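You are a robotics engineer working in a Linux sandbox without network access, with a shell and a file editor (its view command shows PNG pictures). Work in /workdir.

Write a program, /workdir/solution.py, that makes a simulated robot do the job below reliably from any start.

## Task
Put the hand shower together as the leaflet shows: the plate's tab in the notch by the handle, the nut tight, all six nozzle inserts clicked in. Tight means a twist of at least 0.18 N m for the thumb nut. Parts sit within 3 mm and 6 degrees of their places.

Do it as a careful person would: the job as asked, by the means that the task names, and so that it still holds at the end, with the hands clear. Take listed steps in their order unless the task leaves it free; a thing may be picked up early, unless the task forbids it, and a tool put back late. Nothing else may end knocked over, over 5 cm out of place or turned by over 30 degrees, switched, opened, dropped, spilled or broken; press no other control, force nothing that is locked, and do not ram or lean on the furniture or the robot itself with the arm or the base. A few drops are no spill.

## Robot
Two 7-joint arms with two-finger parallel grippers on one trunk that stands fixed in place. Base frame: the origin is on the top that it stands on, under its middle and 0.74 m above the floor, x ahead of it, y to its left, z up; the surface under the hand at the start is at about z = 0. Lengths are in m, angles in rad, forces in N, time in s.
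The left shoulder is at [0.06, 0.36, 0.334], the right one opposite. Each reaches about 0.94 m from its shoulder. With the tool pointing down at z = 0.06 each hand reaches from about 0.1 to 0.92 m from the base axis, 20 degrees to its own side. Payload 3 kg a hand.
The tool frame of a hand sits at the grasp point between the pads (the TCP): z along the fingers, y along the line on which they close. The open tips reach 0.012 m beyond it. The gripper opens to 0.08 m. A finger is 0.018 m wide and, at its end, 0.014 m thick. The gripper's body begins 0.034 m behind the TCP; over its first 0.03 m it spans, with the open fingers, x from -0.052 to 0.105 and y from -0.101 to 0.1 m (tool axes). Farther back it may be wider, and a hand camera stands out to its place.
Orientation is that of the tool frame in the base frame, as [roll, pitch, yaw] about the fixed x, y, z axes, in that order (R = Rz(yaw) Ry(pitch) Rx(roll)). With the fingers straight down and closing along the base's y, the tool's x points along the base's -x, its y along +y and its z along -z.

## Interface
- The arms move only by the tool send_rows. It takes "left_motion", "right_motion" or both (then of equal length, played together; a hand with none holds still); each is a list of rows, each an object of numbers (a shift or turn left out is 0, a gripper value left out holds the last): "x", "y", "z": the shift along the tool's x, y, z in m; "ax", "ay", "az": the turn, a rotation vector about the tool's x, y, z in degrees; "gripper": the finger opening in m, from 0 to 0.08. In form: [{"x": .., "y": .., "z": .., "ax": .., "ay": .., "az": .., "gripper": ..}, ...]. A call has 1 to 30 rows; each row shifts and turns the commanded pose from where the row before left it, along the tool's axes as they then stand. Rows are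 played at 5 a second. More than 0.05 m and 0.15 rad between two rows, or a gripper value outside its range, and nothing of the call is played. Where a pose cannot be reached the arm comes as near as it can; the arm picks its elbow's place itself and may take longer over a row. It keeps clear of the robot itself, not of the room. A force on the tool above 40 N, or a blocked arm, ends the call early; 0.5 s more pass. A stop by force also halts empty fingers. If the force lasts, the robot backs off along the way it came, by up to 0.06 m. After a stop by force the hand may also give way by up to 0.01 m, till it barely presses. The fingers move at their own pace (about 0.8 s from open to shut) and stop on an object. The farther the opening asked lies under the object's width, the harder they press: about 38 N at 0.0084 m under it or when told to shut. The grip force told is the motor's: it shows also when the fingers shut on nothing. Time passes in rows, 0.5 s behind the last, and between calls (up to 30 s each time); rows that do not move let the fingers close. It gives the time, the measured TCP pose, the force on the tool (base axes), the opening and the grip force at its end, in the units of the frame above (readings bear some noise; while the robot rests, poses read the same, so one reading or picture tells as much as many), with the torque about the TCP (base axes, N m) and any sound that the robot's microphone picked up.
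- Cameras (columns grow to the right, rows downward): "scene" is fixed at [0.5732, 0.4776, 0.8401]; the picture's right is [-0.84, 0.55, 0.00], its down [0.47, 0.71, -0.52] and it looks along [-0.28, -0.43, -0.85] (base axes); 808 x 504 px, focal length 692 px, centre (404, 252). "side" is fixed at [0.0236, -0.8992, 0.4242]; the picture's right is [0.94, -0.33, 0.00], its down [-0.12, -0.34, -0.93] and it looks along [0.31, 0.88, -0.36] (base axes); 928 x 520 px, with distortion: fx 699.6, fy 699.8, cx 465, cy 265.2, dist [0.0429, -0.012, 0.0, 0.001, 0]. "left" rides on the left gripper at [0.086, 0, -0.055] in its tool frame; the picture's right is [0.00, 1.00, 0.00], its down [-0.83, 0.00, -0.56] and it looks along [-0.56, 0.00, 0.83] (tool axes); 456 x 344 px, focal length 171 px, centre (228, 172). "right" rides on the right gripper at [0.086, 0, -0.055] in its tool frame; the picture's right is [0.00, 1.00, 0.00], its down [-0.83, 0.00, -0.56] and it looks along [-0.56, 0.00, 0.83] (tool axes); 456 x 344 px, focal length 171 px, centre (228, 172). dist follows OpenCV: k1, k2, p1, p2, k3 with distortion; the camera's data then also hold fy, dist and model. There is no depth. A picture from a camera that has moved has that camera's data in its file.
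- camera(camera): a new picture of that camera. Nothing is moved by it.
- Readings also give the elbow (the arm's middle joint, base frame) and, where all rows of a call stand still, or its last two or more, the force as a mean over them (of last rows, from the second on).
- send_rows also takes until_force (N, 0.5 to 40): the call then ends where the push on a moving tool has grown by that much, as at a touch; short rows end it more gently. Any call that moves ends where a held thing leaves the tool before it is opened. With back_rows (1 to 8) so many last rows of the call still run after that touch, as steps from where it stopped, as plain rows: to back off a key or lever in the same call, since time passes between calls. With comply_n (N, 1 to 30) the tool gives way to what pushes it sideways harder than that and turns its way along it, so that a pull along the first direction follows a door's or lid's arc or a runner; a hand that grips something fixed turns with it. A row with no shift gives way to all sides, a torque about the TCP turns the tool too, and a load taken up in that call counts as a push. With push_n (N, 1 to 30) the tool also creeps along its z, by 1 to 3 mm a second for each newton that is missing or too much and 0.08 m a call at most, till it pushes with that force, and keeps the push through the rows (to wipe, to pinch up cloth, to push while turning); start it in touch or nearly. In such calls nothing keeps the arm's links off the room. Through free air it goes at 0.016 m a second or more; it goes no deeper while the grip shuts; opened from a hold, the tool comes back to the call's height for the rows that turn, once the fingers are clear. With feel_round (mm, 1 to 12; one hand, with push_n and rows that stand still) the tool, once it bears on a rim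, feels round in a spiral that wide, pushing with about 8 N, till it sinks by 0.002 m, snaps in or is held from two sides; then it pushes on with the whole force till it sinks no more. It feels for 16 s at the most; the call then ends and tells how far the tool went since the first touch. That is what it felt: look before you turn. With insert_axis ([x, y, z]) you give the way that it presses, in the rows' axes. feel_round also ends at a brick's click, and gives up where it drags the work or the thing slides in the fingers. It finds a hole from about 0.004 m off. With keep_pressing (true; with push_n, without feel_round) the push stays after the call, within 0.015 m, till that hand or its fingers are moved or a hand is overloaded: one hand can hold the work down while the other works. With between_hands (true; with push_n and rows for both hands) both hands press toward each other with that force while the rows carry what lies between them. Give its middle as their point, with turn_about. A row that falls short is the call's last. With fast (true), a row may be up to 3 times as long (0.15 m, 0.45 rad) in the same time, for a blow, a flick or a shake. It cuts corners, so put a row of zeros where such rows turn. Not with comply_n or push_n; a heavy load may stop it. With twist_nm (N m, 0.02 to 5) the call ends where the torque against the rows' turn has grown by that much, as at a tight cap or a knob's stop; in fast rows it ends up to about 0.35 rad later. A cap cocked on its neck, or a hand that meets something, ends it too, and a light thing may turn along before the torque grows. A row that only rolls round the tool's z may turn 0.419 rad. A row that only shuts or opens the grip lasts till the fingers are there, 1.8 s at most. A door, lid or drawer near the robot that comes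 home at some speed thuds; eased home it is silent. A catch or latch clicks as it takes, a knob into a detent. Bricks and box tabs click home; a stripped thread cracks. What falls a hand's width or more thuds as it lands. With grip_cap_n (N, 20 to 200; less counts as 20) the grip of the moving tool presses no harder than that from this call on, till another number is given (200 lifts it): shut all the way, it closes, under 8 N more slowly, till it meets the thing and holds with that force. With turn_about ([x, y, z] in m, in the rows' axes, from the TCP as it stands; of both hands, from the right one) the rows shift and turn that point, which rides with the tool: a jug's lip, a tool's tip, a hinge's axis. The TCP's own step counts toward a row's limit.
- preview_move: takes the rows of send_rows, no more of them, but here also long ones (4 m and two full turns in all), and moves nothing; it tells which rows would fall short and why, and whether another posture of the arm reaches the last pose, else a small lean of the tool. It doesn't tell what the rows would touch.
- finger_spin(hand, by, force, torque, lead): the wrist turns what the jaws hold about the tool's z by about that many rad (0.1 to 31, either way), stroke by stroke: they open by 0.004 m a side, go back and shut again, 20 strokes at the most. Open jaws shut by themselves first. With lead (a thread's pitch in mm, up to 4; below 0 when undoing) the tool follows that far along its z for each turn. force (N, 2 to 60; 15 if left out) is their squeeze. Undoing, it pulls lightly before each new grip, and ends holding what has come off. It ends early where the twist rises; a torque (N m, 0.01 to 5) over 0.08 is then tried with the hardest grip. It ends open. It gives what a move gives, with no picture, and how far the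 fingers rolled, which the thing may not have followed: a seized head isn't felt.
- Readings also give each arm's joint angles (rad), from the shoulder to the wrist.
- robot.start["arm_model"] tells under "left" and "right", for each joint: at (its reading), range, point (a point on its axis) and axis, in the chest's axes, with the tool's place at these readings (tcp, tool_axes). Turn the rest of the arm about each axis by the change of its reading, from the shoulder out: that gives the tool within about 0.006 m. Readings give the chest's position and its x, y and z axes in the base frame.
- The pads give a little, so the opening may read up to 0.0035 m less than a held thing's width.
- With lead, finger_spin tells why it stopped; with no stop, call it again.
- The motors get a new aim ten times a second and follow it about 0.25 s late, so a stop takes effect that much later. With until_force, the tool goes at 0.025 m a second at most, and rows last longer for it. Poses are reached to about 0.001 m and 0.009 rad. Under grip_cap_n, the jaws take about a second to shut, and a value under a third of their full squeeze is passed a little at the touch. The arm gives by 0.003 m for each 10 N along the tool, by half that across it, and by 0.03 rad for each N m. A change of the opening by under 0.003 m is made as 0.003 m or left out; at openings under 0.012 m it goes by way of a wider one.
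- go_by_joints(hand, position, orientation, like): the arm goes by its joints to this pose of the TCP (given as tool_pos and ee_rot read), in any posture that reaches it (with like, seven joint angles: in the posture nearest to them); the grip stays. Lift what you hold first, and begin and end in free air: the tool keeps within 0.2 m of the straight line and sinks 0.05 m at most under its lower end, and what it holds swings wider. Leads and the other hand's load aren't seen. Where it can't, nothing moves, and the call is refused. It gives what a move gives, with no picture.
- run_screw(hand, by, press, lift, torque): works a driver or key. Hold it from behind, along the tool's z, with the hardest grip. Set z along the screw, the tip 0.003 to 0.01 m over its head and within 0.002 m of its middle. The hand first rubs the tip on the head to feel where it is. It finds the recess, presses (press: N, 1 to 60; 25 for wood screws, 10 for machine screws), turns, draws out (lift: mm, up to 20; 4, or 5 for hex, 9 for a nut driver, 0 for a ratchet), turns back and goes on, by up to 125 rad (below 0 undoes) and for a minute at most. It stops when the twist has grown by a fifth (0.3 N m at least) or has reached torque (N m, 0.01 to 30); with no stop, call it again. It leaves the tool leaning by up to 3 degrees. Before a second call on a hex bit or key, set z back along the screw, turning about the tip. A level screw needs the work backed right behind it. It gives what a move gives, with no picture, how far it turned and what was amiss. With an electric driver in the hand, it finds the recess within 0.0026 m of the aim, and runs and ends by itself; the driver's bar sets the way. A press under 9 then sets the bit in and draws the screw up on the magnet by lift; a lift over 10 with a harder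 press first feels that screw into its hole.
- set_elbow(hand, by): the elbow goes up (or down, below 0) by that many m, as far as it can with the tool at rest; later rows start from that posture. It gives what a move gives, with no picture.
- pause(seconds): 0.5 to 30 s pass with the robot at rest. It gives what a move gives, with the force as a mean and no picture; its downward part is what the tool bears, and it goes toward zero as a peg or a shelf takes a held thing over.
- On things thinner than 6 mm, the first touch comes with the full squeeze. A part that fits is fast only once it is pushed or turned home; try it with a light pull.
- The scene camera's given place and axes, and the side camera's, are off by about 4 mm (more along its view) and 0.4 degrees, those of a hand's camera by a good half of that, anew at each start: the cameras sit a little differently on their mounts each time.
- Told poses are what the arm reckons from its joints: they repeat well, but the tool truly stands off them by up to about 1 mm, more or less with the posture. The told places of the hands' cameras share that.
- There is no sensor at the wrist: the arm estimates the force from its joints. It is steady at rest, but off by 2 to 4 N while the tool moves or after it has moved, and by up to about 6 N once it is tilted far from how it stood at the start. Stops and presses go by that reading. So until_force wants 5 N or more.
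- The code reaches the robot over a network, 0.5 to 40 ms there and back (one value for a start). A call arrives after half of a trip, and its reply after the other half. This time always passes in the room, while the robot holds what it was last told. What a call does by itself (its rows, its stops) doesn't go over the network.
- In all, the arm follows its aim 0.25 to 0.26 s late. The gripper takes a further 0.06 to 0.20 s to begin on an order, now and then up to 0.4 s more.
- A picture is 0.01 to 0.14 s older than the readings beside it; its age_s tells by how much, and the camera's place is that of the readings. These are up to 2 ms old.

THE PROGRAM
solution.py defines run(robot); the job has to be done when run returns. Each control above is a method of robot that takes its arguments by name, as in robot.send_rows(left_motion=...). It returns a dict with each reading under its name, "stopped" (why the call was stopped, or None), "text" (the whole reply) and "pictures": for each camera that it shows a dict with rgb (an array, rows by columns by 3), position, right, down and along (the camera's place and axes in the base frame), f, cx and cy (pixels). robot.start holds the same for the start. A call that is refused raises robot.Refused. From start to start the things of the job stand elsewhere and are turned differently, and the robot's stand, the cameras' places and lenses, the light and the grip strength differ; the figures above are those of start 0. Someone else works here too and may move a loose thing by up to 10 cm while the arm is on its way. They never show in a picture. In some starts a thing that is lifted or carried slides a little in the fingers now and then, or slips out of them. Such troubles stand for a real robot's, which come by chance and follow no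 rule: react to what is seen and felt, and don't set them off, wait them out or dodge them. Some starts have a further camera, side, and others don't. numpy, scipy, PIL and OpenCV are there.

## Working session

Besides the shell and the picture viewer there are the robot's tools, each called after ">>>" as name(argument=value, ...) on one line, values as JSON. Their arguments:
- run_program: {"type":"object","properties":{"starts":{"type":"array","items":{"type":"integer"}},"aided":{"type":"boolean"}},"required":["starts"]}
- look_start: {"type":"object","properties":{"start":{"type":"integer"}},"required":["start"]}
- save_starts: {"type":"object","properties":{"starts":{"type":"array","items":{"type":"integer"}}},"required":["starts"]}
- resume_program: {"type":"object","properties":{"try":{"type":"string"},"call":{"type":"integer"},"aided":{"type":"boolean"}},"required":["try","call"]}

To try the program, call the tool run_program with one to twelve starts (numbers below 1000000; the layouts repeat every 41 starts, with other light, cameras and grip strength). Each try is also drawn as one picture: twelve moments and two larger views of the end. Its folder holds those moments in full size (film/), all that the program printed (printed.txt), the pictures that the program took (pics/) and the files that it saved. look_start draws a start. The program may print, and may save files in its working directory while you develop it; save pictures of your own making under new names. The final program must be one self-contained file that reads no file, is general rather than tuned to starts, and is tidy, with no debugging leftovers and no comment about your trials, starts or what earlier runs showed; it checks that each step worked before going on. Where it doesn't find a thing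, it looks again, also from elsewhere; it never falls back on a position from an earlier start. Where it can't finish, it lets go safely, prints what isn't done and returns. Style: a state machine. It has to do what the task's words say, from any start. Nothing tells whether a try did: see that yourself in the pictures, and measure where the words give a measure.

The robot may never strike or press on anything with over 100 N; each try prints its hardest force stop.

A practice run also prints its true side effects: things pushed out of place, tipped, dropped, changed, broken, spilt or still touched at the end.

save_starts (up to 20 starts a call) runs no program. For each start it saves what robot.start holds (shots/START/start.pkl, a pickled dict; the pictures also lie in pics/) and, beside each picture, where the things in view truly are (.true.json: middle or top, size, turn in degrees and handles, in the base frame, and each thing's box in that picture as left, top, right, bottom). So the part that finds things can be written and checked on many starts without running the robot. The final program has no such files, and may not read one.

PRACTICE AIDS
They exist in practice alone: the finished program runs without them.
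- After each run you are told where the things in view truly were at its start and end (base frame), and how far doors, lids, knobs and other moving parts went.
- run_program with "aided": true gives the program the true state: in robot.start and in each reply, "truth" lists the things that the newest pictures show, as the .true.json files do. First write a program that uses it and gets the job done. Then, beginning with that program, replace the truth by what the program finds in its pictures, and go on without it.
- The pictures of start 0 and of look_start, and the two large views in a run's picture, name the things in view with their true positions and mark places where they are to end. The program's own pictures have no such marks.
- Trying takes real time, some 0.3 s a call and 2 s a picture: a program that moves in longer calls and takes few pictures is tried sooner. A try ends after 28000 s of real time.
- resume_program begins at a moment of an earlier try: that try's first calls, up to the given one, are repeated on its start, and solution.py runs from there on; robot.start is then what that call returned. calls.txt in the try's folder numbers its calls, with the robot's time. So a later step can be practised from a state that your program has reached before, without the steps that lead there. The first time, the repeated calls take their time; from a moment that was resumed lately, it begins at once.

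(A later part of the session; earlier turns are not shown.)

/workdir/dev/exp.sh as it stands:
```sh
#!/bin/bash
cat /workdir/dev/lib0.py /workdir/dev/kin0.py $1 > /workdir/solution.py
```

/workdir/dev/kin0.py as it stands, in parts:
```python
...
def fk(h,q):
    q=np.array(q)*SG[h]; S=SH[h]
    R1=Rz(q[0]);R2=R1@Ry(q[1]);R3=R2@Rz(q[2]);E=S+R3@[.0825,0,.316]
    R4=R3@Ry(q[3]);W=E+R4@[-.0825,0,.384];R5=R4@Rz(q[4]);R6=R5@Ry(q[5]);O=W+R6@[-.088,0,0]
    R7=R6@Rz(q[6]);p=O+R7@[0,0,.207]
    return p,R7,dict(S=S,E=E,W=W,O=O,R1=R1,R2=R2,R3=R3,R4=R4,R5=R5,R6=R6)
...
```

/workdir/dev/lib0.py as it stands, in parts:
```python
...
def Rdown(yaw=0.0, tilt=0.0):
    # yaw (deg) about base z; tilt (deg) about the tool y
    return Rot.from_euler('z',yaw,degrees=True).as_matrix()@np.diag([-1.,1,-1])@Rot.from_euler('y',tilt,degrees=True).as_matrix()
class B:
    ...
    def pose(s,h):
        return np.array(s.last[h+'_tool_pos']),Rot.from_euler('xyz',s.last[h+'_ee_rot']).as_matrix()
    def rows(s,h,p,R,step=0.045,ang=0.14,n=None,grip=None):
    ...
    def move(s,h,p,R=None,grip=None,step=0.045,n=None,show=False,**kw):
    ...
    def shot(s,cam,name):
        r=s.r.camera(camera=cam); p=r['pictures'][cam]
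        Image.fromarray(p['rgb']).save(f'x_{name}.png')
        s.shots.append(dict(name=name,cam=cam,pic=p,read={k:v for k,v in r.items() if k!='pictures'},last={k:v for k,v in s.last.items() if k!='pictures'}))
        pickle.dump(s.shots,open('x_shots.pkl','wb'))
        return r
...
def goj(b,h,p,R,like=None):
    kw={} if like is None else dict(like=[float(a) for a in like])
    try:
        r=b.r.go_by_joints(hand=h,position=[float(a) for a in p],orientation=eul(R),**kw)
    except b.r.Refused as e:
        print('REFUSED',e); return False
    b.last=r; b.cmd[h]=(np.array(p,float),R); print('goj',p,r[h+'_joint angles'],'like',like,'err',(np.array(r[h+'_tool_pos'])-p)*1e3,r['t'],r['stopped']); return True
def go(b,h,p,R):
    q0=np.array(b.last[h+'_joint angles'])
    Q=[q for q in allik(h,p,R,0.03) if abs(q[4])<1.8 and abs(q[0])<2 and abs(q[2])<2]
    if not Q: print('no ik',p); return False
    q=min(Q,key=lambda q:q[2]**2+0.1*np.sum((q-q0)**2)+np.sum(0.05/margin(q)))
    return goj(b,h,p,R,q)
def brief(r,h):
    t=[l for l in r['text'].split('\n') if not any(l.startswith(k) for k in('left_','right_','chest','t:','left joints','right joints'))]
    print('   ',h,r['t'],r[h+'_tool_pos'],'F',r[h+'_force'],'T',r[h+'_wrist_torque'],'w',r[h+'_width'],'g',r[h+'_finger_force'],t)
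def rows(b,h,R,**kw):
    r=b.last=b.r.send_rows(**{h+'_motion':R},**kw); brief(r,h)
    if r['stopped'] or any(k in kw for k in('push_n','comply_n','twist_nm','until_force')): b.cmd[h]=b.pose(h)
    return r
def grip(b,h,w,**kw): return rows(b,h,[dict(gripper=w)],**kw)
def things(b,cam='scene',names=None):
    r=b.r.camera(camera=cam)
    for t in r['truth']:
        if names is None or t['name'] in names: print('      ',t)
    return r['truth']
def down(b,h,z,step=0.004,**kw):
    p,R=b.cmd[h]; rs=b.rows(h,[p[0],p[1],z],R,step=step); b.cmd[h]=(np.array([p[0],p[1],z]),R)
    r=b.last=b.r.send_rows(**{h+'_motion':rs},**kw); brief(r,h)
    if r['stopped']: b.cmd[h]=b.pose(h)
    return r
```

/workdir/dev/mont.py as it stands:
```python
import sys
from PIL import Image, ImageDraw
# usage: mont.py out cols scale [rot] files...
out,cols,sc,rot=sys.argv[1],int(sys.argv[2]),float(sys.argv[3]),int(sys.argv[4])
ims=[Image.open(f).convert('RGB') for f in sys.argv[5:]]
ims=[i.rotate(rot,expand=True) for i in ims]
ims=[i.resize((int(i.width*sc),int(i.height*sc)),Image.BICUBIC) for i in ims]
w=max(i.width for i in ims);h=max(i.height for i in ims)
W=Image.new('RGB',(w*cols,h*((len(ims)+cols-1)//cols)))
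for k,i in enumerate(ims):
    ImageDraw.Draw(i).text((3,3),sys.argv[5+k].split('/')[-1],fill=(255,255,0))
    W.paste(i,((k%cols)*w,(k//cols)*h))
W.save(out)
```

>>> resume_program(try="009_start1", call=100)

```text
start 1: the program ran to its end; ended at 130 s after 9 calls; force stops 0; side effects: hs nut is still touched; picture: runs/011_start1/film.png
truly, at the start (base frame, m): shower body middle [0.227, -0.261, 0.028], turned -93.0 degrees; flow disc middle [0.109, -0.134, 0.005], turned -118.0 degrees; rotor middle [0.137, -0.061, 0.006], turned -59.0 degrees; face plate middle [0.352, -0.022, 0.01], turned -70.0 degrees; spray ring middle [0.186, 0.015, 0.004], turned -86.0 degrees; nozzle insert middle [0.349, -0.425, 0.015], turned -90.0 degrees; nozzle insert middle [0.349, -0.48, 0.015], turned -90.0 degrees; nozzle insert middle [0.349, -0.535, 0.015], turned -90.0 degrees; nozzle insert middle [0.401, -0.425, 0.015], turned -90.0 degrees; nozzle insert middle [0.401, -0.48, 0.015], turned -90.0 degrees; nozzle insert middle [0.401, -0.535, 0.015], turned -90.0 degrees; thumb nut middle [0.236, -0.49, 0.006], turned -104.0 degrees; leaflet middle [0.567, -0.185, 0.133], turned -93.0 degrees
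truly, at the end (base frame, m): shower body middle [0.257, -0.094, 0.028], turned -100.0 degrees; face plate middle [0.27, -0.025, 0.04], turned -100.0 degrees; spray ring middle [0.27, -0.021, 0.044], turned -115.0 degrees; nozzle insert middle [0.349, -0.425, 0.015], turned -90.0 degrees; nozzle insert middle [0.349, -0.48, 0.015], turned -90.0 degrees; nozzle insert middle [0.349, -0.535, 0.015], turned -90.0 degrees; nozzle insert middle [0.401, -0.425, 0.015], turned -90.0 degrees; nozzle insert middle [0.401, -0.48, 0.015], turned -90.0 degrees; nozzle insert middle [0.401, -0.535, 0.015], turned -90.0 degrees; thumb nut middle [0.351, -0.649, 0.292], turned 112.0 degrees
[ 0.363  0.197 -1.194  2.793 -2.548 -0.333 -0.766]
0.05
goj [ 0.266 -0.501  0.089] [0.319, 0.164, -1.147, 2.782, -2.433, -0.265, -0.754] like [ 0.319  0.168 -1.147  2.781 -2.427 -0.268 -0.762] err [ 0.026 -0.165  0.314] 121.7 None
0.1
goj [ 0.294 -0.515  0.091] [0.279, 0.14, -1.098, 2.766, -2.32, -0.204, -0.737] like [ 0.275  0.138 -1.101  2.769 -2.305 -0.203 -0.758] err [-0.03   0.353 -0.145] 122.5 None
0.2
goj [ 0.341 -0.55   0.105] [0.185, 0.072, -1.007, 2.752, -2.04, -0.066, -0.775] like [ 0.187  0.079 -1.007  2.745 -2.062 -0.072 -0.751] err [0.705 0.355 0.414] 123.6 None
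0.3
goj [ 0.373 -0.589  0.126] [0.208, 0.023, -1.021, 2.721, -1.829, 0.056, -0.731] like [ 0.099  0.02  -0.914  2.722 -1.82   0.058 -0.743] err [ 0.057  0.225 -0.142] 124.6 None
0.5
goj [ 0.391 -0.661  0.18 ] [-0.047, -0.099, -0.761, 2.674, -1.332, 0.318, -0.733] like [-0.077 -0.098 -0.728  2.674 -1.334  0.318 -0.728] err [-0.182 -0.495  0.282] 126.0 None
0.75
goj [ 0.364 -0.695  0.242] [-0.305, -0.244, -0.485, 2.616, -0.723, 0.642, -0.716] like [-0.296 -0.246 -0.494  2.615 -0.727  0.644 -0.709] err [-0.416  0.126 -0.257] 127.5 None
1
goj [ 0.35 -0.65  0.3 ] [-0.511, -0.391, -0.264, 2.553, -0.124, 0.974, -0.684] like [-0.516 -0.393 -0.261  2.555 -0.12   0.97  -0.69 ] err [ 0.155  0.451 -0.338] 129.1 None
back
REFUSED it found no way there; nothing moved
again
goj [ 0.35 -0.65  0.3 ] [-0.511, -0.391, -0.264, 2.553, -0.126, 0.972, -0.684] like [-0.516 -0.393 -0.261  2.555 -0.12   0.97  -0.69 ] err [ 0.155  0.351 -0.538] 129.8 None
```

```bash
cd /workdir; cat >> dev/kin0.py <<'E'
def goq(b,h,q):
    p,R,_=fk(h,q); return goj(b,h,p,R,q)
E
cat > dev/e2.py <<'E'
def run(robot):
    b=B(robot); h='right'
    assert go(b,h,[0.36,-0.45,0.25],Rdown(0))
    assert go(b,h,[0.3,-0.2,0.2],Rdown(30))
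    assert go(b,h,[0.2695,-0.0215,0.12],Rdown(50)); b.shot(h,'nut5')
    down(b,h,.078,.02); b.shot(h,'nut6')
    things(b,h,['thumb nut','spray ring'])
    down(b,h,.055,.002,until_force=6); b.shot(h,'nut7')
    things(b,h,['thumb nut','spray ring'])
    for k in range(4):
        r=b.last=robot.finger_spin(hand=h,by=6.3,force=15,torque=0.25,lead=1.25); brief(r,h); print(r['right_joint angles'])
        b.shot(h,'spin%d'%k)
        things(b,h,['thumb nut','shower body'])
E
dev/exp.sh dev/e2.py
```

```text
(no output)
```

>>> resume_program(try="011_start1", call=107, aided=true)

```text
start 1: the program ran to its end; ended at 259 s after 22 calls; force stops 0; side effects: none; picture: runs/012_start1/film.png
truly, at the start (base frame, m): shower body middle [0.227, -0.261, 0.028], turned -93.0 degrees; flow disc middle [0.109, -0.134, 0.005], turned -118.0 degrees; rotor middle [0.137, -0.061, 0.006], turned -59.0 degrees; face plate middle [0.352, -0.022, 0.01], turned -70.0 degrees; spray ring middle [0.186, 0.015, 0.004], turned -86.0 degrees; nozzle insert middle [0.349, -0.425, 0.015], turned -90.0 degrees; nozzle insert middle [0.349, -0.48, 0.015], turned -90.0 degrees; nozzle insert middle [0.349, -0.535, 0.015], turned -90.0 degrees; nozzle insert middle [0.401, -0.425, 0.015], turned -90.0 degrees; nozzle insert middle [0.401, -0.48, 0.015], turned -90.0 degrees; nozzle insert middle [0.401, -0.535, 0.015], turned -90.0 degrees; thumb nut middle [0.236, -0.49, 0.006], turned -104.0 degrees; leaflet middle [0.567, -0.185, 0.133], turned -93.0 degrees
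truly, at the end (base frame, m): shower body middle [0.288, -0.089, 0.028], turned -76.0 degrees; flow disc middle [0.27, -0.019, 0.017], turned -139.0 degrees; face plate middle [0.27, -0.022, 0.04], turned -75.0 degrees; spray ring middle [0.269, -0.019, 0.044], turned -92.0 degrees; nozzle insert middle [0.349, -0.425, 0.015], turned -90.0 degrees; nozzle insert middle [0.349, -0.48, 0.015], turned -90.0 degrees; nozzle insert middle [0.349, -0.535, 0.015], turned -90.0 degrees; nozzle insert middle [0.401, -0.425, 0.015], turned -90.0 degrees; nozzle insert middle [0.401, -0.48, 0.015], turned -90.0 degrees; nozzle insert middle [0.401, -0.535, 0.015], turned -90.0 degrees; thumb nut middle [0.27, -0.019, 0.058], turned 161.0 degrees; leaflet middle [0.567, -0.185, 0.133], turned -93.0 degrees
 right 137.9 [0.2694, -0.0214, 0.0696] F [-0.4, -1.3, 1.5] T [0.14, 0.0, -0.03] w 0.0332 g 17.6 ["stopped in row 7 (right hand): the force on the tool changed by as much as was asked; the commanded pose now lies on the row's line, as far along as the tool got"]
       {'name': 'spray ring', 'centre': [0.268, -0.021, 0.044], 'size': [0.041, 0.041, 0.008], 'yaw': -116.0, 'tilt': 0, 'foot_top_z': [0.04, 0.048]}
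       {'name': 'thumb nut', 'centre': [0.269, -0.021, 0.062], 'size': [0.034, 0.034, 0.012], 'yaw': 162.0, 'tilt': 0, 'foot_top_z': [0.056, 0.068]}
    right 168.2 [0.2699, -0.0209, 0.0697] F [-1.2, -1.7, -0.5] T [0.07, -0.06, 0.0] w 0.0513 g 0.1 ['fingers rolled: 6.301', 'strokes: 4']
[1.262, 0.188, -0.209, 2.712, 0.161, 0.251, 0.054]
       {'name': 'shower body', 'centre': [0.209, 0.02, 0.028], 'size': [0.258, 0.112, 0.056], 'yaw': 146.0, 'tilt': 0, 'foot_top_z': [0.0, 0.057]}
       {'name': 'thumb nut', 'centre': [0.27, -0.02, 0.061], 'size': [0.034, 0.034, 0.012], 'yaw': 161.0, 'tilt': 0, 'foot_top_z': [0.055, 0.067]}
    right 198.1 [0.2704, -0.0202, 0.0685] F [-1.3, -1.1, 1.4] T [0.19, -0.16, -0.01] w 0.0513 g 0.1 ['fingers rolled: 6.301', 'strokes: 4']
[1.134, 0.19, -0.099, 2.705, 0.087, 0.258, 0.124]
       {'name': 'shower body', 'centre': [0.289, 0.051, 0.028], 'size': [0.258, 0.112, 0.056], 'yaw': 75.0, 'tilt': 0, 'foot_top_z': [0.0, 0.057]}
       {'name': 'thumb nut', 'centre': [0.27, -0.02, 0.06], 'size': [0.034, 0.034, 0.012], 'yaw': 161.0, 'tilt': 0, 'foot_top_z': [0.054, 0.066]}
    right 228.5 [0.2702, -0.0209, 0.0673] F [-1.7, 0.1, -0.2] T [0.02, -0.29, -0.02] w 0.0513 g 0.1 ['fingers rolled: 6.301', 'strokes: 4']
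[1.189, 0.195, -0.147, 2.709, 0.108, 0.248, 0.133]
       {'name': 'shower body', 'centre': [0.323, 0.03, 0.028], 'size': [0.258, 0.112, 0.056], 'yaw': 43.0, 'tilt': 0, 'foot_top_z': [0.0, 0.057]}
       {'name': 'thumb nut', 'centre': [0.27, -0.02, 0.059], 'size': [0.034, 0.034, 0.012], 'yaw': 162.0, 'tilt': 0, 'foot_top_z': [0.053, 0.065]}
    right 258.4 [0.2689, -0.0204, 0.066] F [-1.6, -0.4, 1.3] T [-0.03, -0.32, -0.09] w 0.0513 g 0.0 ['fingers rolled: 6.301', 'strokes: 4']
[1.168, 0.199, -0.124, 2.705, 0.131, 0.253, 0.134]
       {'name': 'shower body', 'centre': [0.288, -0.089, 0.028], 'size': [0.258, 0.112, 0.056], 'yaw': -76.0, 'tilt': 0, 'foot_top_z': [0.0, 0.057]}
       {'name': 'thumb nut', 'centre': [0.27, -0.019, 0.058], 'size': [0.034, 0.034, 0.012], 'yaw': 161.0, 'tilt': 0, 'foot_top_z': [0.052, 0.064]}
```

```bash
cd /workdir; cat runs/012_start1/printed.txt | cut -c1-330
```

```text
goj [0.36, -0.45, 0.25] [-0.307, -0.648, 0.019, 2.904, 0.016, 0.883, -0.3] like [-0.304 -0.646  0.014  2.902  0.011  0.886 -0.3  ] err [ 0.   0.4 -0.1] 130.4 None
goj [0.3, -0.2, 0.2] [-0.106, -0.833, 0.873, 2.985, 0.78, 0.935, -0.483] like [-0.106 -0.831  0.869  2.984  0.774  0.938 -0.48 ] err [ 0.2  0.4 -0.1] 132.5 None
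goj [0.2695, -0.0215, 0.12] [0.637, 0.012, 0.377, 2.733, -0.023, 0.396, 0.164] like [ 0.679  0.01   0.336  2.735 -0.009  0.397  0.15 ] err [ 0.5  0.2 -0.3] 134.6 None
    right 135.9 [0.2694, -0.0219, 0.0781] F [-0.3, 0.3, 1.0] T [0.03, -0.09, -0.03] w 0.0332 g 17.5 []
       {'name': 'spray ring', 'centre': [0.27, -0.021, 0.044], 'size': [0.041, 0.041, 0.008], 'yaw': -115.0, 'tilt': 0, 'foot_top_z': [0.04, 0.048]}
       {'name': 'thumb nut', 'centre': [0.269, -0.021, 0.071], 'size': [0.034, 0.034, 0.012], 'yaw': 162.0, 'tilt': 0, 'foot_top_z': [0.064, 0.077]}
    right 137.9 [0.2694, -0.0214, 0.0696] F [-0.4, -1.3, 1.5] T [0.14, 0.0, -0.03] w 0.0332 g 17.6 ["stopped in row 7 (right hand): the force on the tool changed by as much as was asked; the commanded pose now lies on the row's line, as far along as the tool got"]
       {'name': 'spray ring', 'centre': [0.268, -0.021, 0.044], 'size': [0.041, 0.041, 0.008], 'yaw': -116.0, 'tilt': 0, 'foot_top_z': [0.04, 0.048]}
       {'name': 'thumb nut', 'centre': [0.269, -0.021, 0.062], 'size': [0.034, 0.034, 0.012], 'yaw': 162.0, 'tilt': 0, 'foot_top_z': [0.056, 0.068]}
    right 168.2 [0.2699, -0.0209, 0.0697] F [-1.2, -1.7, -0.5] T [0.07, -0.06, 0.0] w 0.0513 g 0.1 ['fingers rolled: 6.301', 'strokes: 4']
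[1.262, 0.188, -0.209, 2.712, 0.161, 0.251, 0.054]
       {'name': 'shower body', 'centre': [0.209, 0.02, 0.028], 'size': [0.258, 0.112, 0.056], 'yaw': 146.0, 'tilt': 0, 'foot_top_z': [0.0, 0.057]}
       {'name': 'thumb nut', 'centre': [0.27, -0.02, 0.061], 'size': [0.034, 0.034, 0.012], 'yaw': 161.0, 'tilt': 0, 'foot_top_z': [0.055, 0.067]}
    right 198.1 [0.2704, -0.0202, 0.0685] F [-1.3, -1.1, 1.4] T [0.19, -0.16, -0.01] w 0.0513 g 0.1 ['fingers rolled: 6.301', 'strokes: 4']
[1.134, 0.19, -0.099, 2.705, 0.087, 0.258, 0.124]
       {'name': 'shower body', 'centre': [0.289, 0.051, 0.028], 'size': [0.258, 0.112, 0.056], 'yaw': 75.0, 'tilt': 0, 'foot_top_z': [0.0, 0.057]}
       {'name': 'thumb nut', 'centre': [0.27, -0.02, 0.06], 'size': [0.034, 0.034, 0.012], 'yaw': 161.0, 'tilt': 0, 'foot_top_z': [0.054, 0.066]}
    right 228.5 [0.2702, -0.0209, 0.0673] F [-1.7, 0.1, -0.2] T [0.02, -0.29, -0.02] w 0.0513 g 0.1 ['fingers rolled: 6.301', 'strokes: 4']
[1.189, 0.195, -0.147, 2.709, 0.108, 0.248, 0.133]
       {'name': 'shower body', 'centre': [0.323, 0.03, 0.028], 'size': [0.258, 0.112, 0.056], 'yaw': 43.0, 'tilt': 0, 'foot_top_z': [0.0, 0.057]}
       {'name': 'thumb nut', 'centre': [0.27, -0.02, 0.059], 'size': [0.034, 0.034, 0.012], 'yaw': 162.0, 'tilt': 0, 'foot_top_z': [0.053, 0.065]}
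    right 258.4 [0.2689, -0.0204, 0.066] F [-1.6, -0.4, 1.3] T [-0.03, -0.32, -0.09] w 0.0513 g 0.0 ['fingers rolled: 6.301', 'strokes: 4']
[1.168, 0.199, -0.124, 2.705, 0.131, 0.253, 0.134]
       {'name': 'shower body', 'centre': [0.288, -0.089, 0.028], 'size': [0.258, 0.112, 0.056], 'yaw': -76.0, 'tilt': 0, 'foot_top_z': [0.0, 0.057]}
       {'name': 'thumb nut', 'centre': [0.27, -0.019, 0.058], 'size': [0.034, 0.034, 0.012], 'yaw': 161.0, 'tilt': 0, 'foot_top_z': [0.052, 0.064]}
```

```bash
cd /workdir; cat > dev/e2.py <<'E'
def run(robot):
    b=B(robot); h='right'
    p,R=b.pose(h)
    b.move(h,[.2695,-.0195,.0655],Rdown(50+60))
    for k in range(9):
        grip(b,h,0.0,grip_cap_n=40)
        r=rows(b,h,[dict(az=12)]*10,push_n=15,twist_nm=0.3)
        things(b,h,['thumb nut','shower body'])
        if r['stopped']: break
        grip(b,h,0.046)
        z=b.pose(h)[0][2]
        b.move(h,[.2695,-.0195,.0655-(k+1)*.0004],Rdown(50+60))
E
dev/exp.sh dev/e2.py
```

```text
(no output)
```

>>> resume_program(try="012_start1", call=127, aided=true)

```text
start 1: the program ran to its end; ended at 305 s after 24 calls; force stops 0; side effects: hs dial is still touched; hs nut is still touched; picture: runs/013_start1/film.png
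truly, at the start (base frame, m): shower body middle [0.227, -0.261, 0.028], turned -93.0 degrees; flow disc middle [0.109, -0.134, 0.005], turned -118.0 degrees; rotor middle [0.137, -0.061, 0.006], turned -59.0 degrees; face plate middle [0.352, -0.022, 0.01], turned -70.0 degrees; spray ring middle [0.186, 0.015, 0.004], turned -86.0 degrees; nozzle insert middle [0.349, -0.425, 0.015], turned -90.0 degrees; nozzle insert middle [0.349, -0.48, 0.015], turned -90.0 degrees; nozzle insert middle [0.349, -0.535, 0.015], turned -90.0 degrees; nozzle insert middle [0.401, -0.425, 0.015], turned -90.0 degrees; nozzle insert middle [0.401, -0.48, 0.015], turned -90.0 degrees; nozzle insert middle [0.401, -0.535, 0.015], turned -90.0 degrees; thumb nut middle [0.236, -0.49, 0.006], turned -104.0 degrees; leaflet middle [0.567, -0.185, 0.133], turned -93.0 degrees
truly, at the end (base frame, m): shower body middle [0.294, -0.088, 0.028], turned -70.0 degrees; flow disc middle [0.27, -0.019, 0.017], turned -135.0 degrees; face plate middle [0.271, -0.023, 0.04], turned -70.0 degrees; spray ring middle [0.269, -0.02, 0.044], turned -13.0 degrees; nozzle insert middle [0.349, -0.425, 0.015], turned -90.0 degrees; nozzle insert middle [0.349, -0.48, 0.015], turned -90.0 degrees; nozzle insert middle [0.349, -0.535, 0.015], turned -90.0 degrees; nozzle insert middle [0.401, -0.425, 0.015], turned -90.0 degrees; nozzle insert middle [0.401, -0.48, 0.015], turned -90.0 degrees; nozzle insert middle [0.401, -0.535, 0.015], turned -90.0 degrees; thumb nut middle [0.27, -0.019, 0.057], turned -140.0 degrees; leaflet middle [0.567, -0.185, 0.133], turned -93.0 degrees
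ilt': 0, 'foot_top_z': [0.0, 0.057]}
       {'name': 'thumb nut', 'centre': [0.271, -0.019, 0.057], 'size': [0.034, 0.034, 0.012], 'yaw': -77.0, 'tilt': 0, 'foot_top_z': [0.051, 0.063]}
    right 276.6 [0.2707, -0.019, 0.0601] F [-2.0, -1.2, 0.5] T [0.03, -0.16, 0.01] w 0.0462 g 0.0 []
right to [ 0.27  -0.019  0.065] err mm [-1.5 -1.5 -6.1] deg [-0.14  0.05  0.39] F [-0.7, -1.3, 0.7] w 0.0462 stop None t 280.1 []
    right 281.5 [0.268, -0.021, 0.0586] F [-1.0, -1.1, 1.6] T [0.06, -0.1, 0.01] w 0.0396 g 26.4 []
    right 284.1 [0.2687, -0.0205, 0.0534] F [-3.1, -0.4, 15.4] T [0.1, -0.11, -0.05] w 0.0396 g 25.4 []
       {'name': 'shower body', 'centre': [0.278, -0.092, 0.028], 'size': [0.258, 0.112, 0.056], 'yaw': -83.0, 'tilt': 0, 'foot_top_z': [0.0, 0.057]}
       {'name': 'thumb nut', 'centre': [0.269, -0.019, 0.057], 'size': [0.034, 0.034, 0.012], 'yaw': -77.0, 'tilt': 0, 'foot_top_z': [0.051, 0.063]}
    right 286.0 [0.2685, -0.0208, 0.0535] F [-1.1, 0.1, 0.2] T [-0.06, -0.07, -0.03] w 0.0455 g 0.1 []
right to [ 0.27  -0.019  0.064] err mm [-0.7 -0.4 -5.2] deg [-0.38  0.2  -0.07] F [-1.1, 0.0, -0.2] w 0.0458 stop None t 289.5 []
    right 290.9 [0.2688, -0.0199, 0.059] F [-0.9, 0.1, -0.8] T [-0.04, -0.08, -0.07] w 0.0396 g 26.1 []
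    right 294.7 [0.2697, -0.0185, 0.0535] F [-2.1, -0.7, 15.1] T [0.16, -0.39, -0.09] w 0.04 g 26.7 []
       {'name': 'shower body', 'centre': [0.288, -0.09, 0.028], 'size': [0.258, 0.112, 0.056], 'yaw': -74.0, 'tilt': 0, 'foot_top_z': [0.0, 0.057]}
       {'name': 'thumb nut', 'centre': [0.268, -0.019, 0.057], 'size': [0.034, 0.034, 0.012], 'yaw': -68.0, 'tilt': 0, 'foot_top_z': [0.051, 0.063]}
    right 296.7 [0.2696, -0.019, 0.0534] F [-0.6, -0.5, 0.0] T [-0.01, -0.18, -0.09] w 0.046 g 0.1 []
right to [ 0.27  -0.019  0.064] err mm [-0.6 -1.9 -4.1] deg [-0.4   0.26  0.21] F [-0.6, 0.0, 0.5] w 0.046 stop None t 300.4 []
    right 301.9 [0.269, -0.0212, 0.0604] F [-2.0, -1.3, 3.8] T [0.0, -0.21, -0.14] w 0.033 g 26.3 []
    right 304.6 [0.2694, -0.0195, 0.0602] F [-0.3, -0.7, 0.5] T [0.08, -0.08, -0.09] w 0.033 g 26.3 ['stopped in row 8 (right hand): the torque grew by the amount asked; the commanded pose is now the measured one']
       {'name': 'shower body', 'centre': [0.294, -0.088, 0.028], 'size': [0.258, 0.112, 0.056], 'yaw': -70.0, 'tilt': 0, 'foot_top_z': [0.0, 0.057]}
       {'name': 'thumb nut', 'centre': [0.27, -0.019, 0.057], 'size': [0.034, 0.034, 0.012], 'yaw': -140.0, 'tilt': 0, 'foot_top_z': [0.051, 0.063]}
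```

```bash
cd /workdir; cat runs/013_start1/printed.txt | cut -c1-330 | sed 's/.size.: [^]]*], //' | head -50
```

```text
right to [ 0.27  -0.019  0.066] err mm [ 0.   0.  -0.7] deg [-0.26 -0.13  0.21] F [-0.6, -0.6, -0.5] w 0.0513 stop None t 260.8 []
    right 262.6 [0.2697, -0.0197, 0.065] F [-1.4, -0.2, 0.4] T [0.05, -0.18, -0.05] w 0.0328 g 25.9 []
    right 265.5 [0.2699, -0.0183, 0.0633] F [-2.7, -3.0, 14.7] T [0.18, -0.09, 0.08] w 0.0328 g 25.8 []
       {'name': 'shower body', 'centre': [0.287, -0.089, 0.028], 'yaw': -76.0, 'tilt': 0, 'foot_top_z': [0.0, 0.057]}
       {'name': 'thumb nut', 'centre': [0.269, -0.018, 0.058], 'yaw': 42.0, 'tilt': 0, 'foot_top_z': [0.052, 0.064]}
    right 266.9 [0.2697, -0.0184, 0.0633] F [0.2, -1.4, 1.8] T [0.23, 0.06, -0.04] w 0.0458 g 0.0 []
right to [ 0.27  -0.019  0.065] err mm [-0.2 -1.  -4.6] deg [-0.15 -0.27 -0.19] F [-1.8, -0.6, -0.3] w 0.0458 stop None t 270.4 []
    right 271.9 [0.2695, -0.0205, 0.0605] F [-2.2, -1.0, 0.2] T [0.08, -0.08, -0.14] w 0.0332 g 25.4 []
    right 275.2 [0.2705, -0.019, 0.0602] F [-1.6, -0.6, 15.7] T [-0.05, -0.19, 0.02] w 0.033 g 25.8 []
       {'name': 'shower body', 'centre': [0.281, -0.092, 0.028], 'yaw': -83.0, 'tilt': 0, 'foot_top_z': [0.0, 0.057]}
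       {'name': 'thumb nut', 'centre': [0.271, -0.019, 0.057], 'yaw': -77.0, 'tilt': 0, 'foot_top_z': [0.051, 0.063]}
    right 276.6 [0.2707, -0.019, 0.0601] F [-2.0, -1.2, 0.5] T [0.03, -0.16, 0.01] w 0.0462 g 0.0 []
right to [ 0.27  -0.019  0.065] err mm [-1.5 -1.5 -6.1] deg [-0.14  0.05  0.39] F [-0.7, -1.3, 0.7] w 0.0462 stop None t 280.1 []
    right 281.5 [0.268, -0.021, 0.0586] F [-1.0, -1.1, 1.6] T [0.06, -0.1, 0.01] w 0.0396 g 26.4 []
    right 284.1 [0.2687, -0.0205, 0.0534] F [-3.1, -0.4, 15.4] T [0.1, -0.11, -0.05] w 0.0396 g 25.4 []
       {'name': 'shower body', 'centre': [0.278, -0.092, 0.028], 'yaw': -83.0, 'tilt': 0, 'foot_top_z': [0.0, 0.057]}
       {'name': 'thumb nut', 'centre': [0.269, -0.019, 0.057], 'yaw': -77.0, 'tilt': 0, 'foot_top_z': [0.051, 0.063]}
    right 286.0 [0.2685, -0.0208, 0.0535] F [-1.1, 0.1, 0.2] T [-0.06, -0.07, -0.03] w 0.0455 g 0.1 []
right to [ 0.27  -0.019  0.064] err mm [-0.7 -0.4 -5.2] deg [-0.38  0.2  -0.07] F [-1.1, 0.0, -0.2] w 0.0458 stop None t 289.5 []
    right 290.9 [0.2688, -0.0199, 0.059] F [-0.9, 0.1, -0.8] T [-0.04, -0.08, -0.07] w 0.0396 g 26.1 []
    right 294.7 [0.2697, -0.0185, 0.0535] F [-2.1, -0.7, 15.1] T [0.16, -0.39, -0.09] w 0.04 g 26.7 []
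       {'name': 'shower body', 'centre': [0.288, -0.09, 0.028], 'yaw': -74.0, 'tilt': 0, 'foot_top_z': [0.0, 0.057]}
       {'name': 'thumb nut', 'centre': [0.268, -0.019, 0.057], 'yaw': -68.0, 'tilt': 0, 'foot_top_z': [0.051, 0.063]}
    right 296.7 [0.2696, -0.019, 0.0534] F [-0.6, -0.5, 0.0] T [-0.01, -0.18, -0.09] w 0.046 g 0.1 []
right to [ 0.27  -0.019  0.064] err mm [-0.6 -1.9 -4.1] deg [-0.4   0.26  0.21] F [-0.6, 0.0, 0.5] w 0.046 stop None t 300.4 []
    right 301.9 [0.269, -0.0212, 0.0604] F [-2.0, -1.3, 3.8] T [0.0, -0.21, -0.14] w 0.033 g 26.3 []
    right 304.6 [0.2694, -0.0195, 0.0602] F [-0.3, -0.7, 0.5] T [0.08, -0.08, -0.09] w 0.033 g 26.3 ['stopped in row 8 (right hand): the torque grew by the amount asked; the commanded pose is now the measured one']
       {'name': 'shower body', 'centre': [0.294, -0.088, 0.028], 'yaw': -70.0, 'tilt': 0, 'foot_top_z': [0.0, 0.057]}
       {'name': 'thumb nut', 'centre': [0.27, -0.019, 0.057], 'yaw': -140.0, 'tilt': 0, 'foot_top_z': [0.051, 0.063]}
```

```bash
cd /workdir; python dev/mont.py dev/m.png 3 1.2 0 runs/012_start1/x_{nut5,nut6,nut7,spin0,spin1,spin3}.png; ls runs/012_start1/film runs/012_start1/pics | head -50
```

```text
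runs/012_start1/film:
00_121s.png
01_128s.png
02_128s.png
03_135s.png
04_168s.png
05_168s.png
06_198s.png
07_198s.png
08_228s.png
09_258s.png
10_258s.png
11_259s.png

runs/012_start1/pics:
137_right.json
137_right.png
139_right.json
139_right.png
140_right.json
140_right.png
142_right.json
142_right.png
143_right.json
143_right.png
146_right.json
146_right.png
147_right.json
147_right.png
150_right.json
150_right.png
151_right.json
151_right.png
154_right.json
154_right.png
155_right.json
155_right.png
158_right.json
158_right.png
159_right.json
159_right.png
```

View /workdir/dev/m.png

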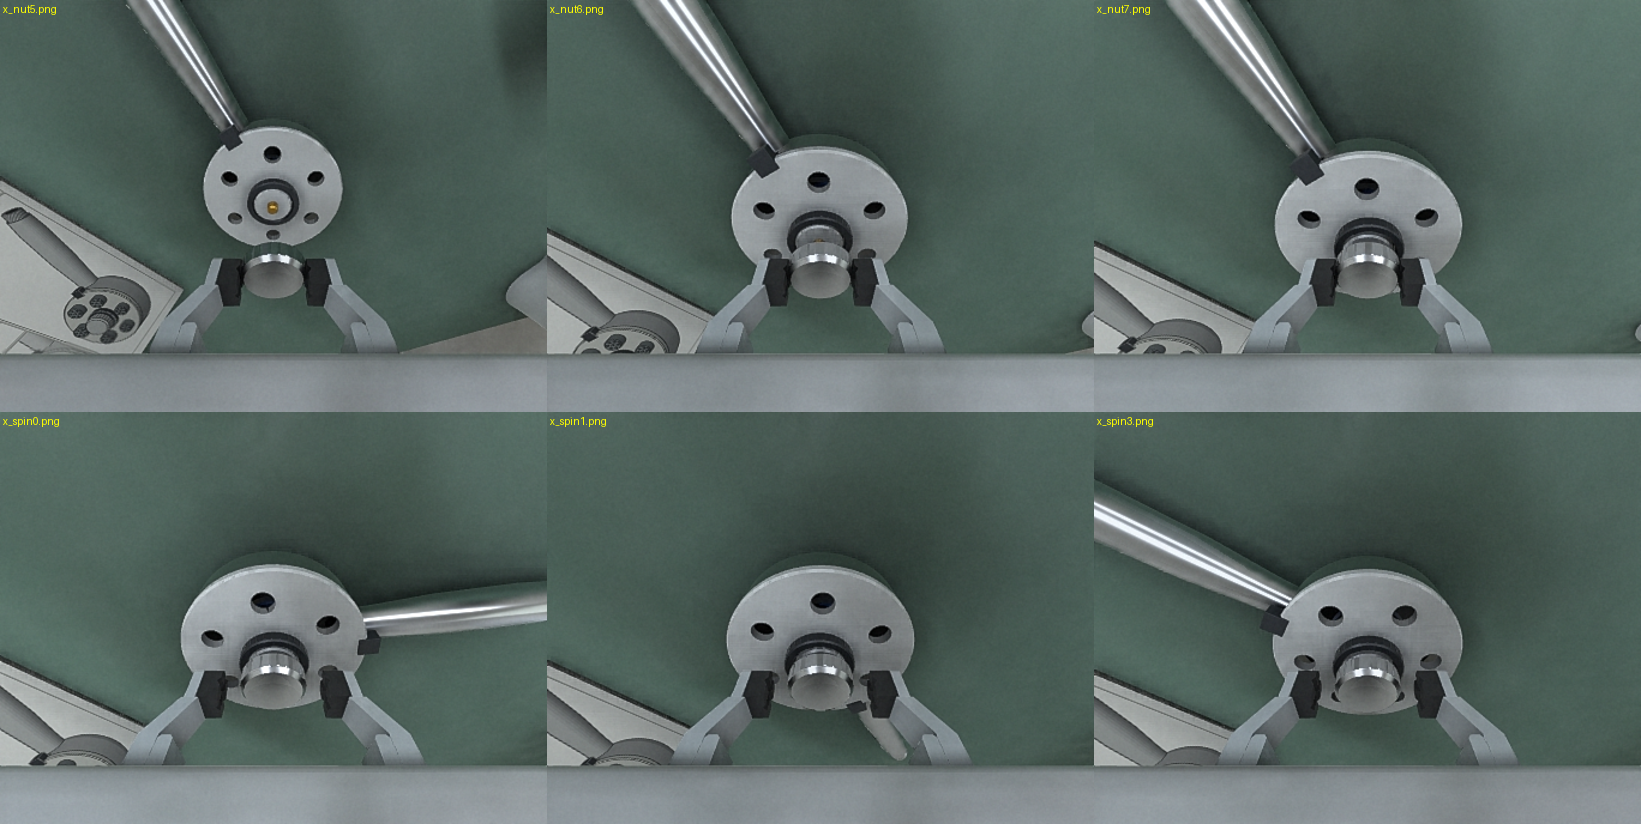

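View /workdir/start0/pics/000_side.png

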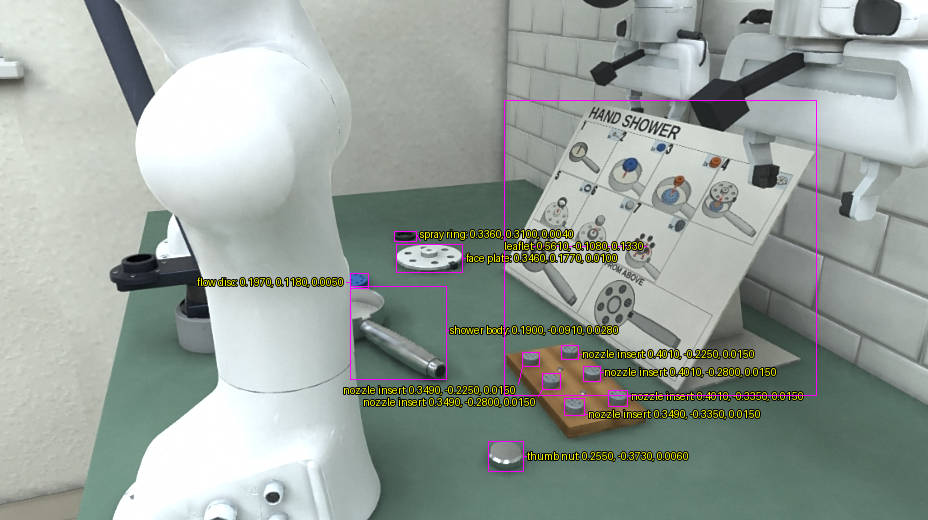

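```bash
cd /workdir; cat > dev/e2.py <<'E'
def run(robot):
    b=B(robot); h='right'
    grip(b,h,0.05); down(b,h,.14,.02)
    T={t['name']:t for t in things(b,h,['thumb nut','face plate'])}
    c=np.array(T['thumb nut']['centre'][:2]); yaw=T['face plate']['yaw']
    for k,(p,off) in enumerate((([.401,-.425],0),([.401,-.48],.002))):
        assert go(b,h,[0.34,-0.3,0.2],Rdown(0))
        assert go(b,h,p+[.08],Rdown(0)); grip(b,h,.036); b.shot(h,f'i{k}_0')
        down(b,h,.04,.02); down(b,h,.0275,.004,until_force=8); b.shot(h,f'i{k}_1')
        grip(b,h,0,grip_cap_n=200); b.shot(h,f'i{k}_2')
        down(b,h,.04,.004);down(b,h,.1,.02); b.shot(h,f'i{k}_3')
        assert go(b,h,[0.34,-0.3,0.2],Rdown(0))
        a=yaw+90+60*k; q=c+(.038+off)*np.array([np.cos(np.radians(a)),np.sin(np.radians(a))])
        assert go(b,h,[*q,.1],Rdown(a)); b.shot(h,f'i{k}_4')
        down(b,h,.068,.02); b.shot(h,f'i{k}_5')
        down(b,h,.05,.002,until_force=6); b.shot(h,f'i{k}_6')
        for j in range(2):
            z=b.pose(h)[0][2]
            down(b,h,z-.012,.001,until_force=12)
        b.shot(h,f'i{k}_7')
        print([t for t in b.r.camera(camera=h)['truth'] if t['centre'][2]>.03 and t['name'] in('nozzle insert','thumb nut')])
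        grip(b,h,.027); b.cmd[h]=b.pose(h); down(b,h,.11,.02); b.shot(h,f'i{k}_8')
        print([t for t in b.r.camera(camera=h)['truth'] if t['centre'][2]>.03 and t['name'] in('nozzle insert','thumb nut')])
E
dev/exp.sh dev/e2.py
```

```text
(no output)
```

>>> resume_program(try="012_start1", call=127, aided=true)

```text
start 1: the program ran to its end; ended at 316 s after 57 calls; force stops 0; side effects: none; picture: runs/014_start1/film.png
truly, at the start (base frame, m): shower body middle [0.227, -0.261, 0.028], turned -93.0 degrees; flow disc middle [0.109, -0.134, 0.005], turned -118.0 degrees; rotor middle [0.137, -0.061, 0.006], turned -59.0 degrees; face plate middle [0.352, -0.022, 0.01], turned -70.0 degrees; spray ring middle [0.186, 0.015, 0.004], turned -86.0 degrees; nozzle insert middle [0.349, -0.425, 0.015], turned -90.0 degrees; nozzle insert middle [0.349, -0.48, 0.015], turned -90.0 degrees; nozzle insert middle [0.349, -0.535, 0.015], turned -90.0 degrees; nozzle insert middle [0.401, -0.425, 0.015], turned -90.0 degrees; nozzle insert middle [0.401, -0.48, 0.015], turned -90.0 degrees; nozzle insert middle [0.401, -0.535, 0.015], turned -90.0 degrees; thumb nut middle [0.236, -0.49, 0.006], turned -104.0 degrees; leaflet middle [0.567, -0.185, 0.133], turned -93.0 degrees
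truly, at the end (base frame, m): shower body middle [0.288, -0.089, 0.028], turned -76.0 degrees; face plate middle [0.271, -0.021, 0.039], turned -75.0 degrees; spray ring middle [0.27, -0.018, 0.044], turned -92.0 degrees; nozzle insert middle [0.349, -0.425, 0.015], turned -90.0 degrees; nozzle insert middle [0.349, -0.48, 0.015], turned -90.0 degrees; nozzle insert middle [0.349, -0.535, 0.015], turned -90.0 degrees; nozzle insert middle [0.306, -0.008, 0.042], turned -75.0 degrees; nozzle insert middle [0.28, 0.019, 0.042], turned -15.0 degrees; nozzle insert middle [0.401, -0.535, 0.015], turned -90.0 degrees; thumb nut middle [0.27, -0.018, 0.058], turned 161.0 degrees; leaflet middle [0.567, -0.185, 0.133], turned -93.0 degrees
, 0.7, 0.3] T [-0.19, -0.08, -0.22] w 0.0183 g 26.2 []
    right 299.6 [0.4005, -0.4798, 0.0997] F [0.3, 0.0, -0.8] T [0.07, 0.0, -0.21] w 0.0183 g 26.2 []
goj [0.34, -0.3, 0.2] [-0.482, -0.845, 0.873, 2.99, 0.785, 0.948, -0.34] like [-0.509 -0.866  0.903  2.985  0.812  0.969 -0.36 ] err [-0.5  0.2 -0.2] 302.2 None
goj [np.float64(0.28035276180410085), np.float64(0.019637033051562735), 0.1] [0.84, 0.162, 0.188, 2.604, -0.08, 0.374, -0.204] like [ 0.857  0.162  0.174  2.601 -0.075  0.382 -0.21 ] err [ 0.647 -0.337 -0.1  ] 305.0 None
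    right 306.1 [0.2808, 0.0201, 0.0679] F [-1.3, -1.1, 0.8] T [-0.06, -0.14, 0.07] w 0.0183 g 25.5 []
    right 308.4 [0.281, 0.0203, 0.0589] F [-1.6, -0.4, 2.8] T [-0.01, -0.14, 0.06] w 0.0183 g 26.4 ["stopped in row 8 (right hand): the force on the tool changed by as much as was asked; the commanded pose now lies on the row's line, as far along as the tool got"]
    right 311.6 [0.2804, 0.0189, 0.0525] F [-1.1, -1.3, 4.6] T [0.16, -0.1, -0.03] w 0.0187 g 26.3 ["stopped in row 13 (right hand): the force on the tool changed by as much as was asked; the commanded pose now lies on the row's line, as far along as the tool got"]
    right 313.4 [0.2806, 0.0191, 0.0524] F [-1.3, -0.1, 4.2] T [0.02, -0.15, -0.05] w 0.0187 g 25.8 ["stopped in row 6 (right hand): the force on the tool changed by as much as was asked; the commanded pose now lies on the row's line, as far along as the tool got"]
[{'name': 'nozzle insert', 'centre': [0.306, -0.008, 0.042], 'size': [0.02, 0.02, 0.017], 'yaw': -75.0, 'tilt': 0, 'foot_top_z': [0.033, 0.05]}, {'name': 'nozzle insert', 'centre': [0.28, 0.019, 0.042], 'size': [0.02, 0.02, 0.017], 'yaw': -15.0, 'tilt': 5, 'foot_top_z': [0.033, 0.051]}, {'name': 'thumb nut', 'centre': [0.27, -0.018, 0.058], 'size': [0.034, 0.034, 0.012], 'yaw': 161.0, 'tilt': 0, 'foot_top_z': [0.052, 0.064]}]
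    right 314.5 [0.2805, 0.019, 0.0523] F [-0.5, 0.3, 0.5] T [-0.04, -0.08, -0.07] w 0.0266 g 0.1 []
    right 315.6 [0.2803, 0.0195, 0.1098] F [-0.9, 0.1, -0.3] T [0.05, -0.16, -0.24] w 0.0266 g 0.0 []
[{'name': 'nozzle insert', 'centre': [0.306, -0.008, 0.042], 'size': [0.02, 0.02, 0.017], 'yaw': -75.0, 'tilt': 0, 'foot_top_z': [0.033, 0.05]}, {'name': 'nozzle insert', 'centre': [0.28, 0.019, 0.042], 'size': [0.02, 0.02, 0.017], 'yaw': -15.0, 'tilt': 0, 'foot_top_z': [0.033, 0.05]}, {'name': 'thumb nut', 'centre': [0.27, -0.018, 0.058], 'size': [0.034, 0.034, 0.012], 'yaw': 161.0, 'tilt': 0, 'foot_top_z': [0.052, 0.064]}]
```

```bash
cd /workdir; cat runs/014_start1/printed.txt | grep -v ^goj| sed 's/.size.: [^]]*], //g; s/the force on the tool changed by.*tool got/FORCE/' | cut -c1-400; python dev/mont.py dev/m.png 4 1 0 runs/014_start1/x_i{0_0,0_1,0_3,0_4,0_5,0_7,0_8,1_5,1_6,1_7,1_8}.png
```

```text
    right 259.2 [0.269, -0.0204, 0.0661] F [-1.6, -0.5, 1.3] T [-0.03, -0.32, -0.09] w 0.0513 g 0.0 []
    right 260.5 [0.2685, -0.0201, 0.1401] F [-0.9, -1.0, -1.4] T [-0.04, -0.1, -0.17] w 0.0513 g 0.0 []
       {'name': 'face plate', 'centre': [0.27, -0.022, 0.04], 'yaw': -75.0, 'tilt': 0, 'foot_top_z': [0.03, 0.049]}
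       {'name': 'thumb nut', 'centre': [0.27, -0.019, 0.058], 'yaw': 161.0, 'tilt': 0, 'foot_top_z': [0.052, 0.064]}
    right 266.1 [0.4012, -0.4251, 0.0796] F [-1.0, -0.1, 0.4] T [-0.01, 0.02, 0.02] w 0.0361 g 0.1 []
    right 267.2 [0.4011, -0.425, 0.0396] F [-1.4, -1.1, 0.1] T [0.08, -0.07, 0.12] w 0.0361 g 0.1 []
    right 268.6 [0.4013, -0.4251, 0.0277] F [-0.7, -0.1, 1.4] T [-0.06, 0.01, 0.06] w 0.0361 g 0.0 []
    right 269.8 [0.4012, -0.4251, 0.0277] F [-0.5, -0.1, 1.4] T [-0.07, 0.04, 0.05] w 0.0178 g 26.2 []
    right 271.3 [0.4008, -0.425, 0.0401] F [-1.0, -0.9, -0.8] T [0.01, -0.05, -0.23] w 0.0178 g 25.7 []
    right 272.4 [0.4004, -0.4248, 0.1003] F [-0.8, 0.1, 1.1] T [0.05, -0.15, -0.15] w 0.0178 g 25.7 []
    right 278.8 [0.3068, -0.0086, 0.0678] F [-0.1, -1.3, 1.5] T [0.07, 0.04, -0.06] w 0.0178 g 26.1 []
    right 281.2 [0.3072, -0.009, 0.0542] F [-1.8, -1.8, 2.2] T [0.03, -0.24, 0.04] w 0.0185 g 26.0 ["stopped in row 9 (right hand): FORCE"]
    right 283.1 [0.3075, -0.0087, 0.0542] F [-1.7, -0.4, 1.2] T [0.06, -0.19, -0.05] w 0.0185 g 26.0 ["stopped in row 7 (right hand): FORCE"]
    right 284.7 [0.3072, -0.0086, 0.0542] F [-0.2, -0.3, 0.7] T [0.0, -0.04, -0.05] w 0.0185 g 25.9 ["stopped in row 5 (right hand): FORCE"]
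[{'name': 'nozzle insert', 'centre': [0.306, -0.008, 0.042], 'yaw': -75.0, 'tilt': 0, 'foot_top_z': [0.033, 0.05]}, {'name': 'thumb nut', 'centre': [0.27, -0.019, 0.058], 'yaw': 161.0, 'tilt': 0, 'foot_top_z': [0.052, 0.064]}]
    right 285.9 [0.3068, -0.0095, 0.0541] F [-0.2, -0.7, 0.8] T [0.03, -0.03, -0.03] w 0.0275 g 0.1 []
    right 287.0 [0.3065, -0.0092, 0.1101] F [-2.4, -0.4, 0.2] T [0.11, -0.33, -0.12] w 0.0275 g 0.2 []
[{'name': 'nozzle insert', 'centre': [0.306, -0.009, 0.042], 'yaw': -75.0, 'tilt': 0, 'foot_top_z': [0.033, 0.05]}, {'name': 'thumb nut', 'centre': [0.27, -0.019, 0.058], 'yaw': 161.0, 'tilt': 0, 'foot_top_z': [0.052, 0.064]}]
    right 293.3 [0.4014, -0.4799, 0.0802] F [-0.4, -0.6, 1.4] T [0.04, 0.02, 0.1] w 0.0365 g 0.1 []
    right 294.4 [0.4007, -0.48, 0.0398] F [-2.2, -0.4, 0.8] T [0.01, -0.23, -0.04] w 0.0365 g 0.1 []
    right 295.8 [0.4012, -0.4796, 0.0276] F [-1.4, 0.7, 1.6] T [-0.16, -0.1, -0.01] w 0.0365 g 0.1 []
    right 297.0 [0.4011, -0.4795, 0.0275] F [-1.2, 0.3, 1.5] T [-0.11, -0.07, -0.02] w 0.0183 g 26.0 []
    right 298.5 [0.4011, -0.4798, 0.0402] F [-0.3, 0.7, 0.3] T [-0.19, -0.08, -0.22] w 0.0183 g 26.2 []
    right 299.6 [0.4005, -0.4798, 0.0997] F [0.3, 0.0, -0.8] T [0.07, 0.0, -0.21] w 0.0183 g 26.2 []
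    right 306.1 [0.2808, 0.0201, 0.0679] F [-1.3, -1.1, 0.8] T [-0.06, -0.14, 0.07] w 0.0183 g 25.5 []
    right 308.4 [0.281, 0.0203, 0.0589] F [-1.6, -0.4, 2.8] T [-0.01, -0.14, 0.06] w 0.0183 g 26.4 ["stopped in row 8 (right hand): FORCE"]
    right 311.6 [0.2804, 0.0189, 0.0525] F [-1.1, -1.3, 4.6] T [0.16, -0.1, -0.03] w 0.0187 g 26.3 ["stopped in row 13 (right hand): FORCE"]
    right 313.4 [0.2806, 0.0191, 0.0524] F [-1.3, -0.1, 4.2] T [0.02, -0.15, -0.05] w 0.0187 g 25.8 ["stopped in row 6 (right hand): FORCE"]
[{'name': 'nozzle insert', 'centre': [0.306, -0.008, 0.042], 'yaw': -75.0, 'tilt': 0, 'foot_top_z': [0.033, 0.05]}, {'name': 'nozzle insert', 'centre': [0.28, 0.019, 0.042], 'yaw': -15.0, 'tilt': 5, 'foot_top_z': [0.033, 0.051]}, {'name': 'thumb nut', 'centre': [0.27, -0.018, 0.058], 'yaw': 161.0, 'tilt': 0, 'foot_top_z': [0.052, 0.064]}]
    right 314.5 [0.2805, 0.019, 0.0523] F [-0.5, 0.3, 0.5] T [-0.04, -0.08, -0.07] w 0.0266 g 0.1 []
    right 315.6 [0.2803, 0.0195, 0.1098] F [-0.9, 0.1, -0.3] T [0.05, -0.16, -0.24] w 0.0266 g 0.0 []
[{'name': 'nozzle insert', 'centre': [0.306, -0.008, 0.042], 'yaw': -75.0, 'tilt': 0, 'foot_top_z': [0.033, 0.05]}, {'name': 'nozzle insert', 'centre': [0.28, 0.019, 0.042], 'yaw': -15.0, 'tilt': 0, 'foot_top_z': [0.033, 0.05]}, {'name': 'thumb nut', 'centre': [0.27, -0.018, 0.058], 'yaw': 161.0, 'tilt': 0, 'foot_top_z': [0.052, 0.064]}]
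```

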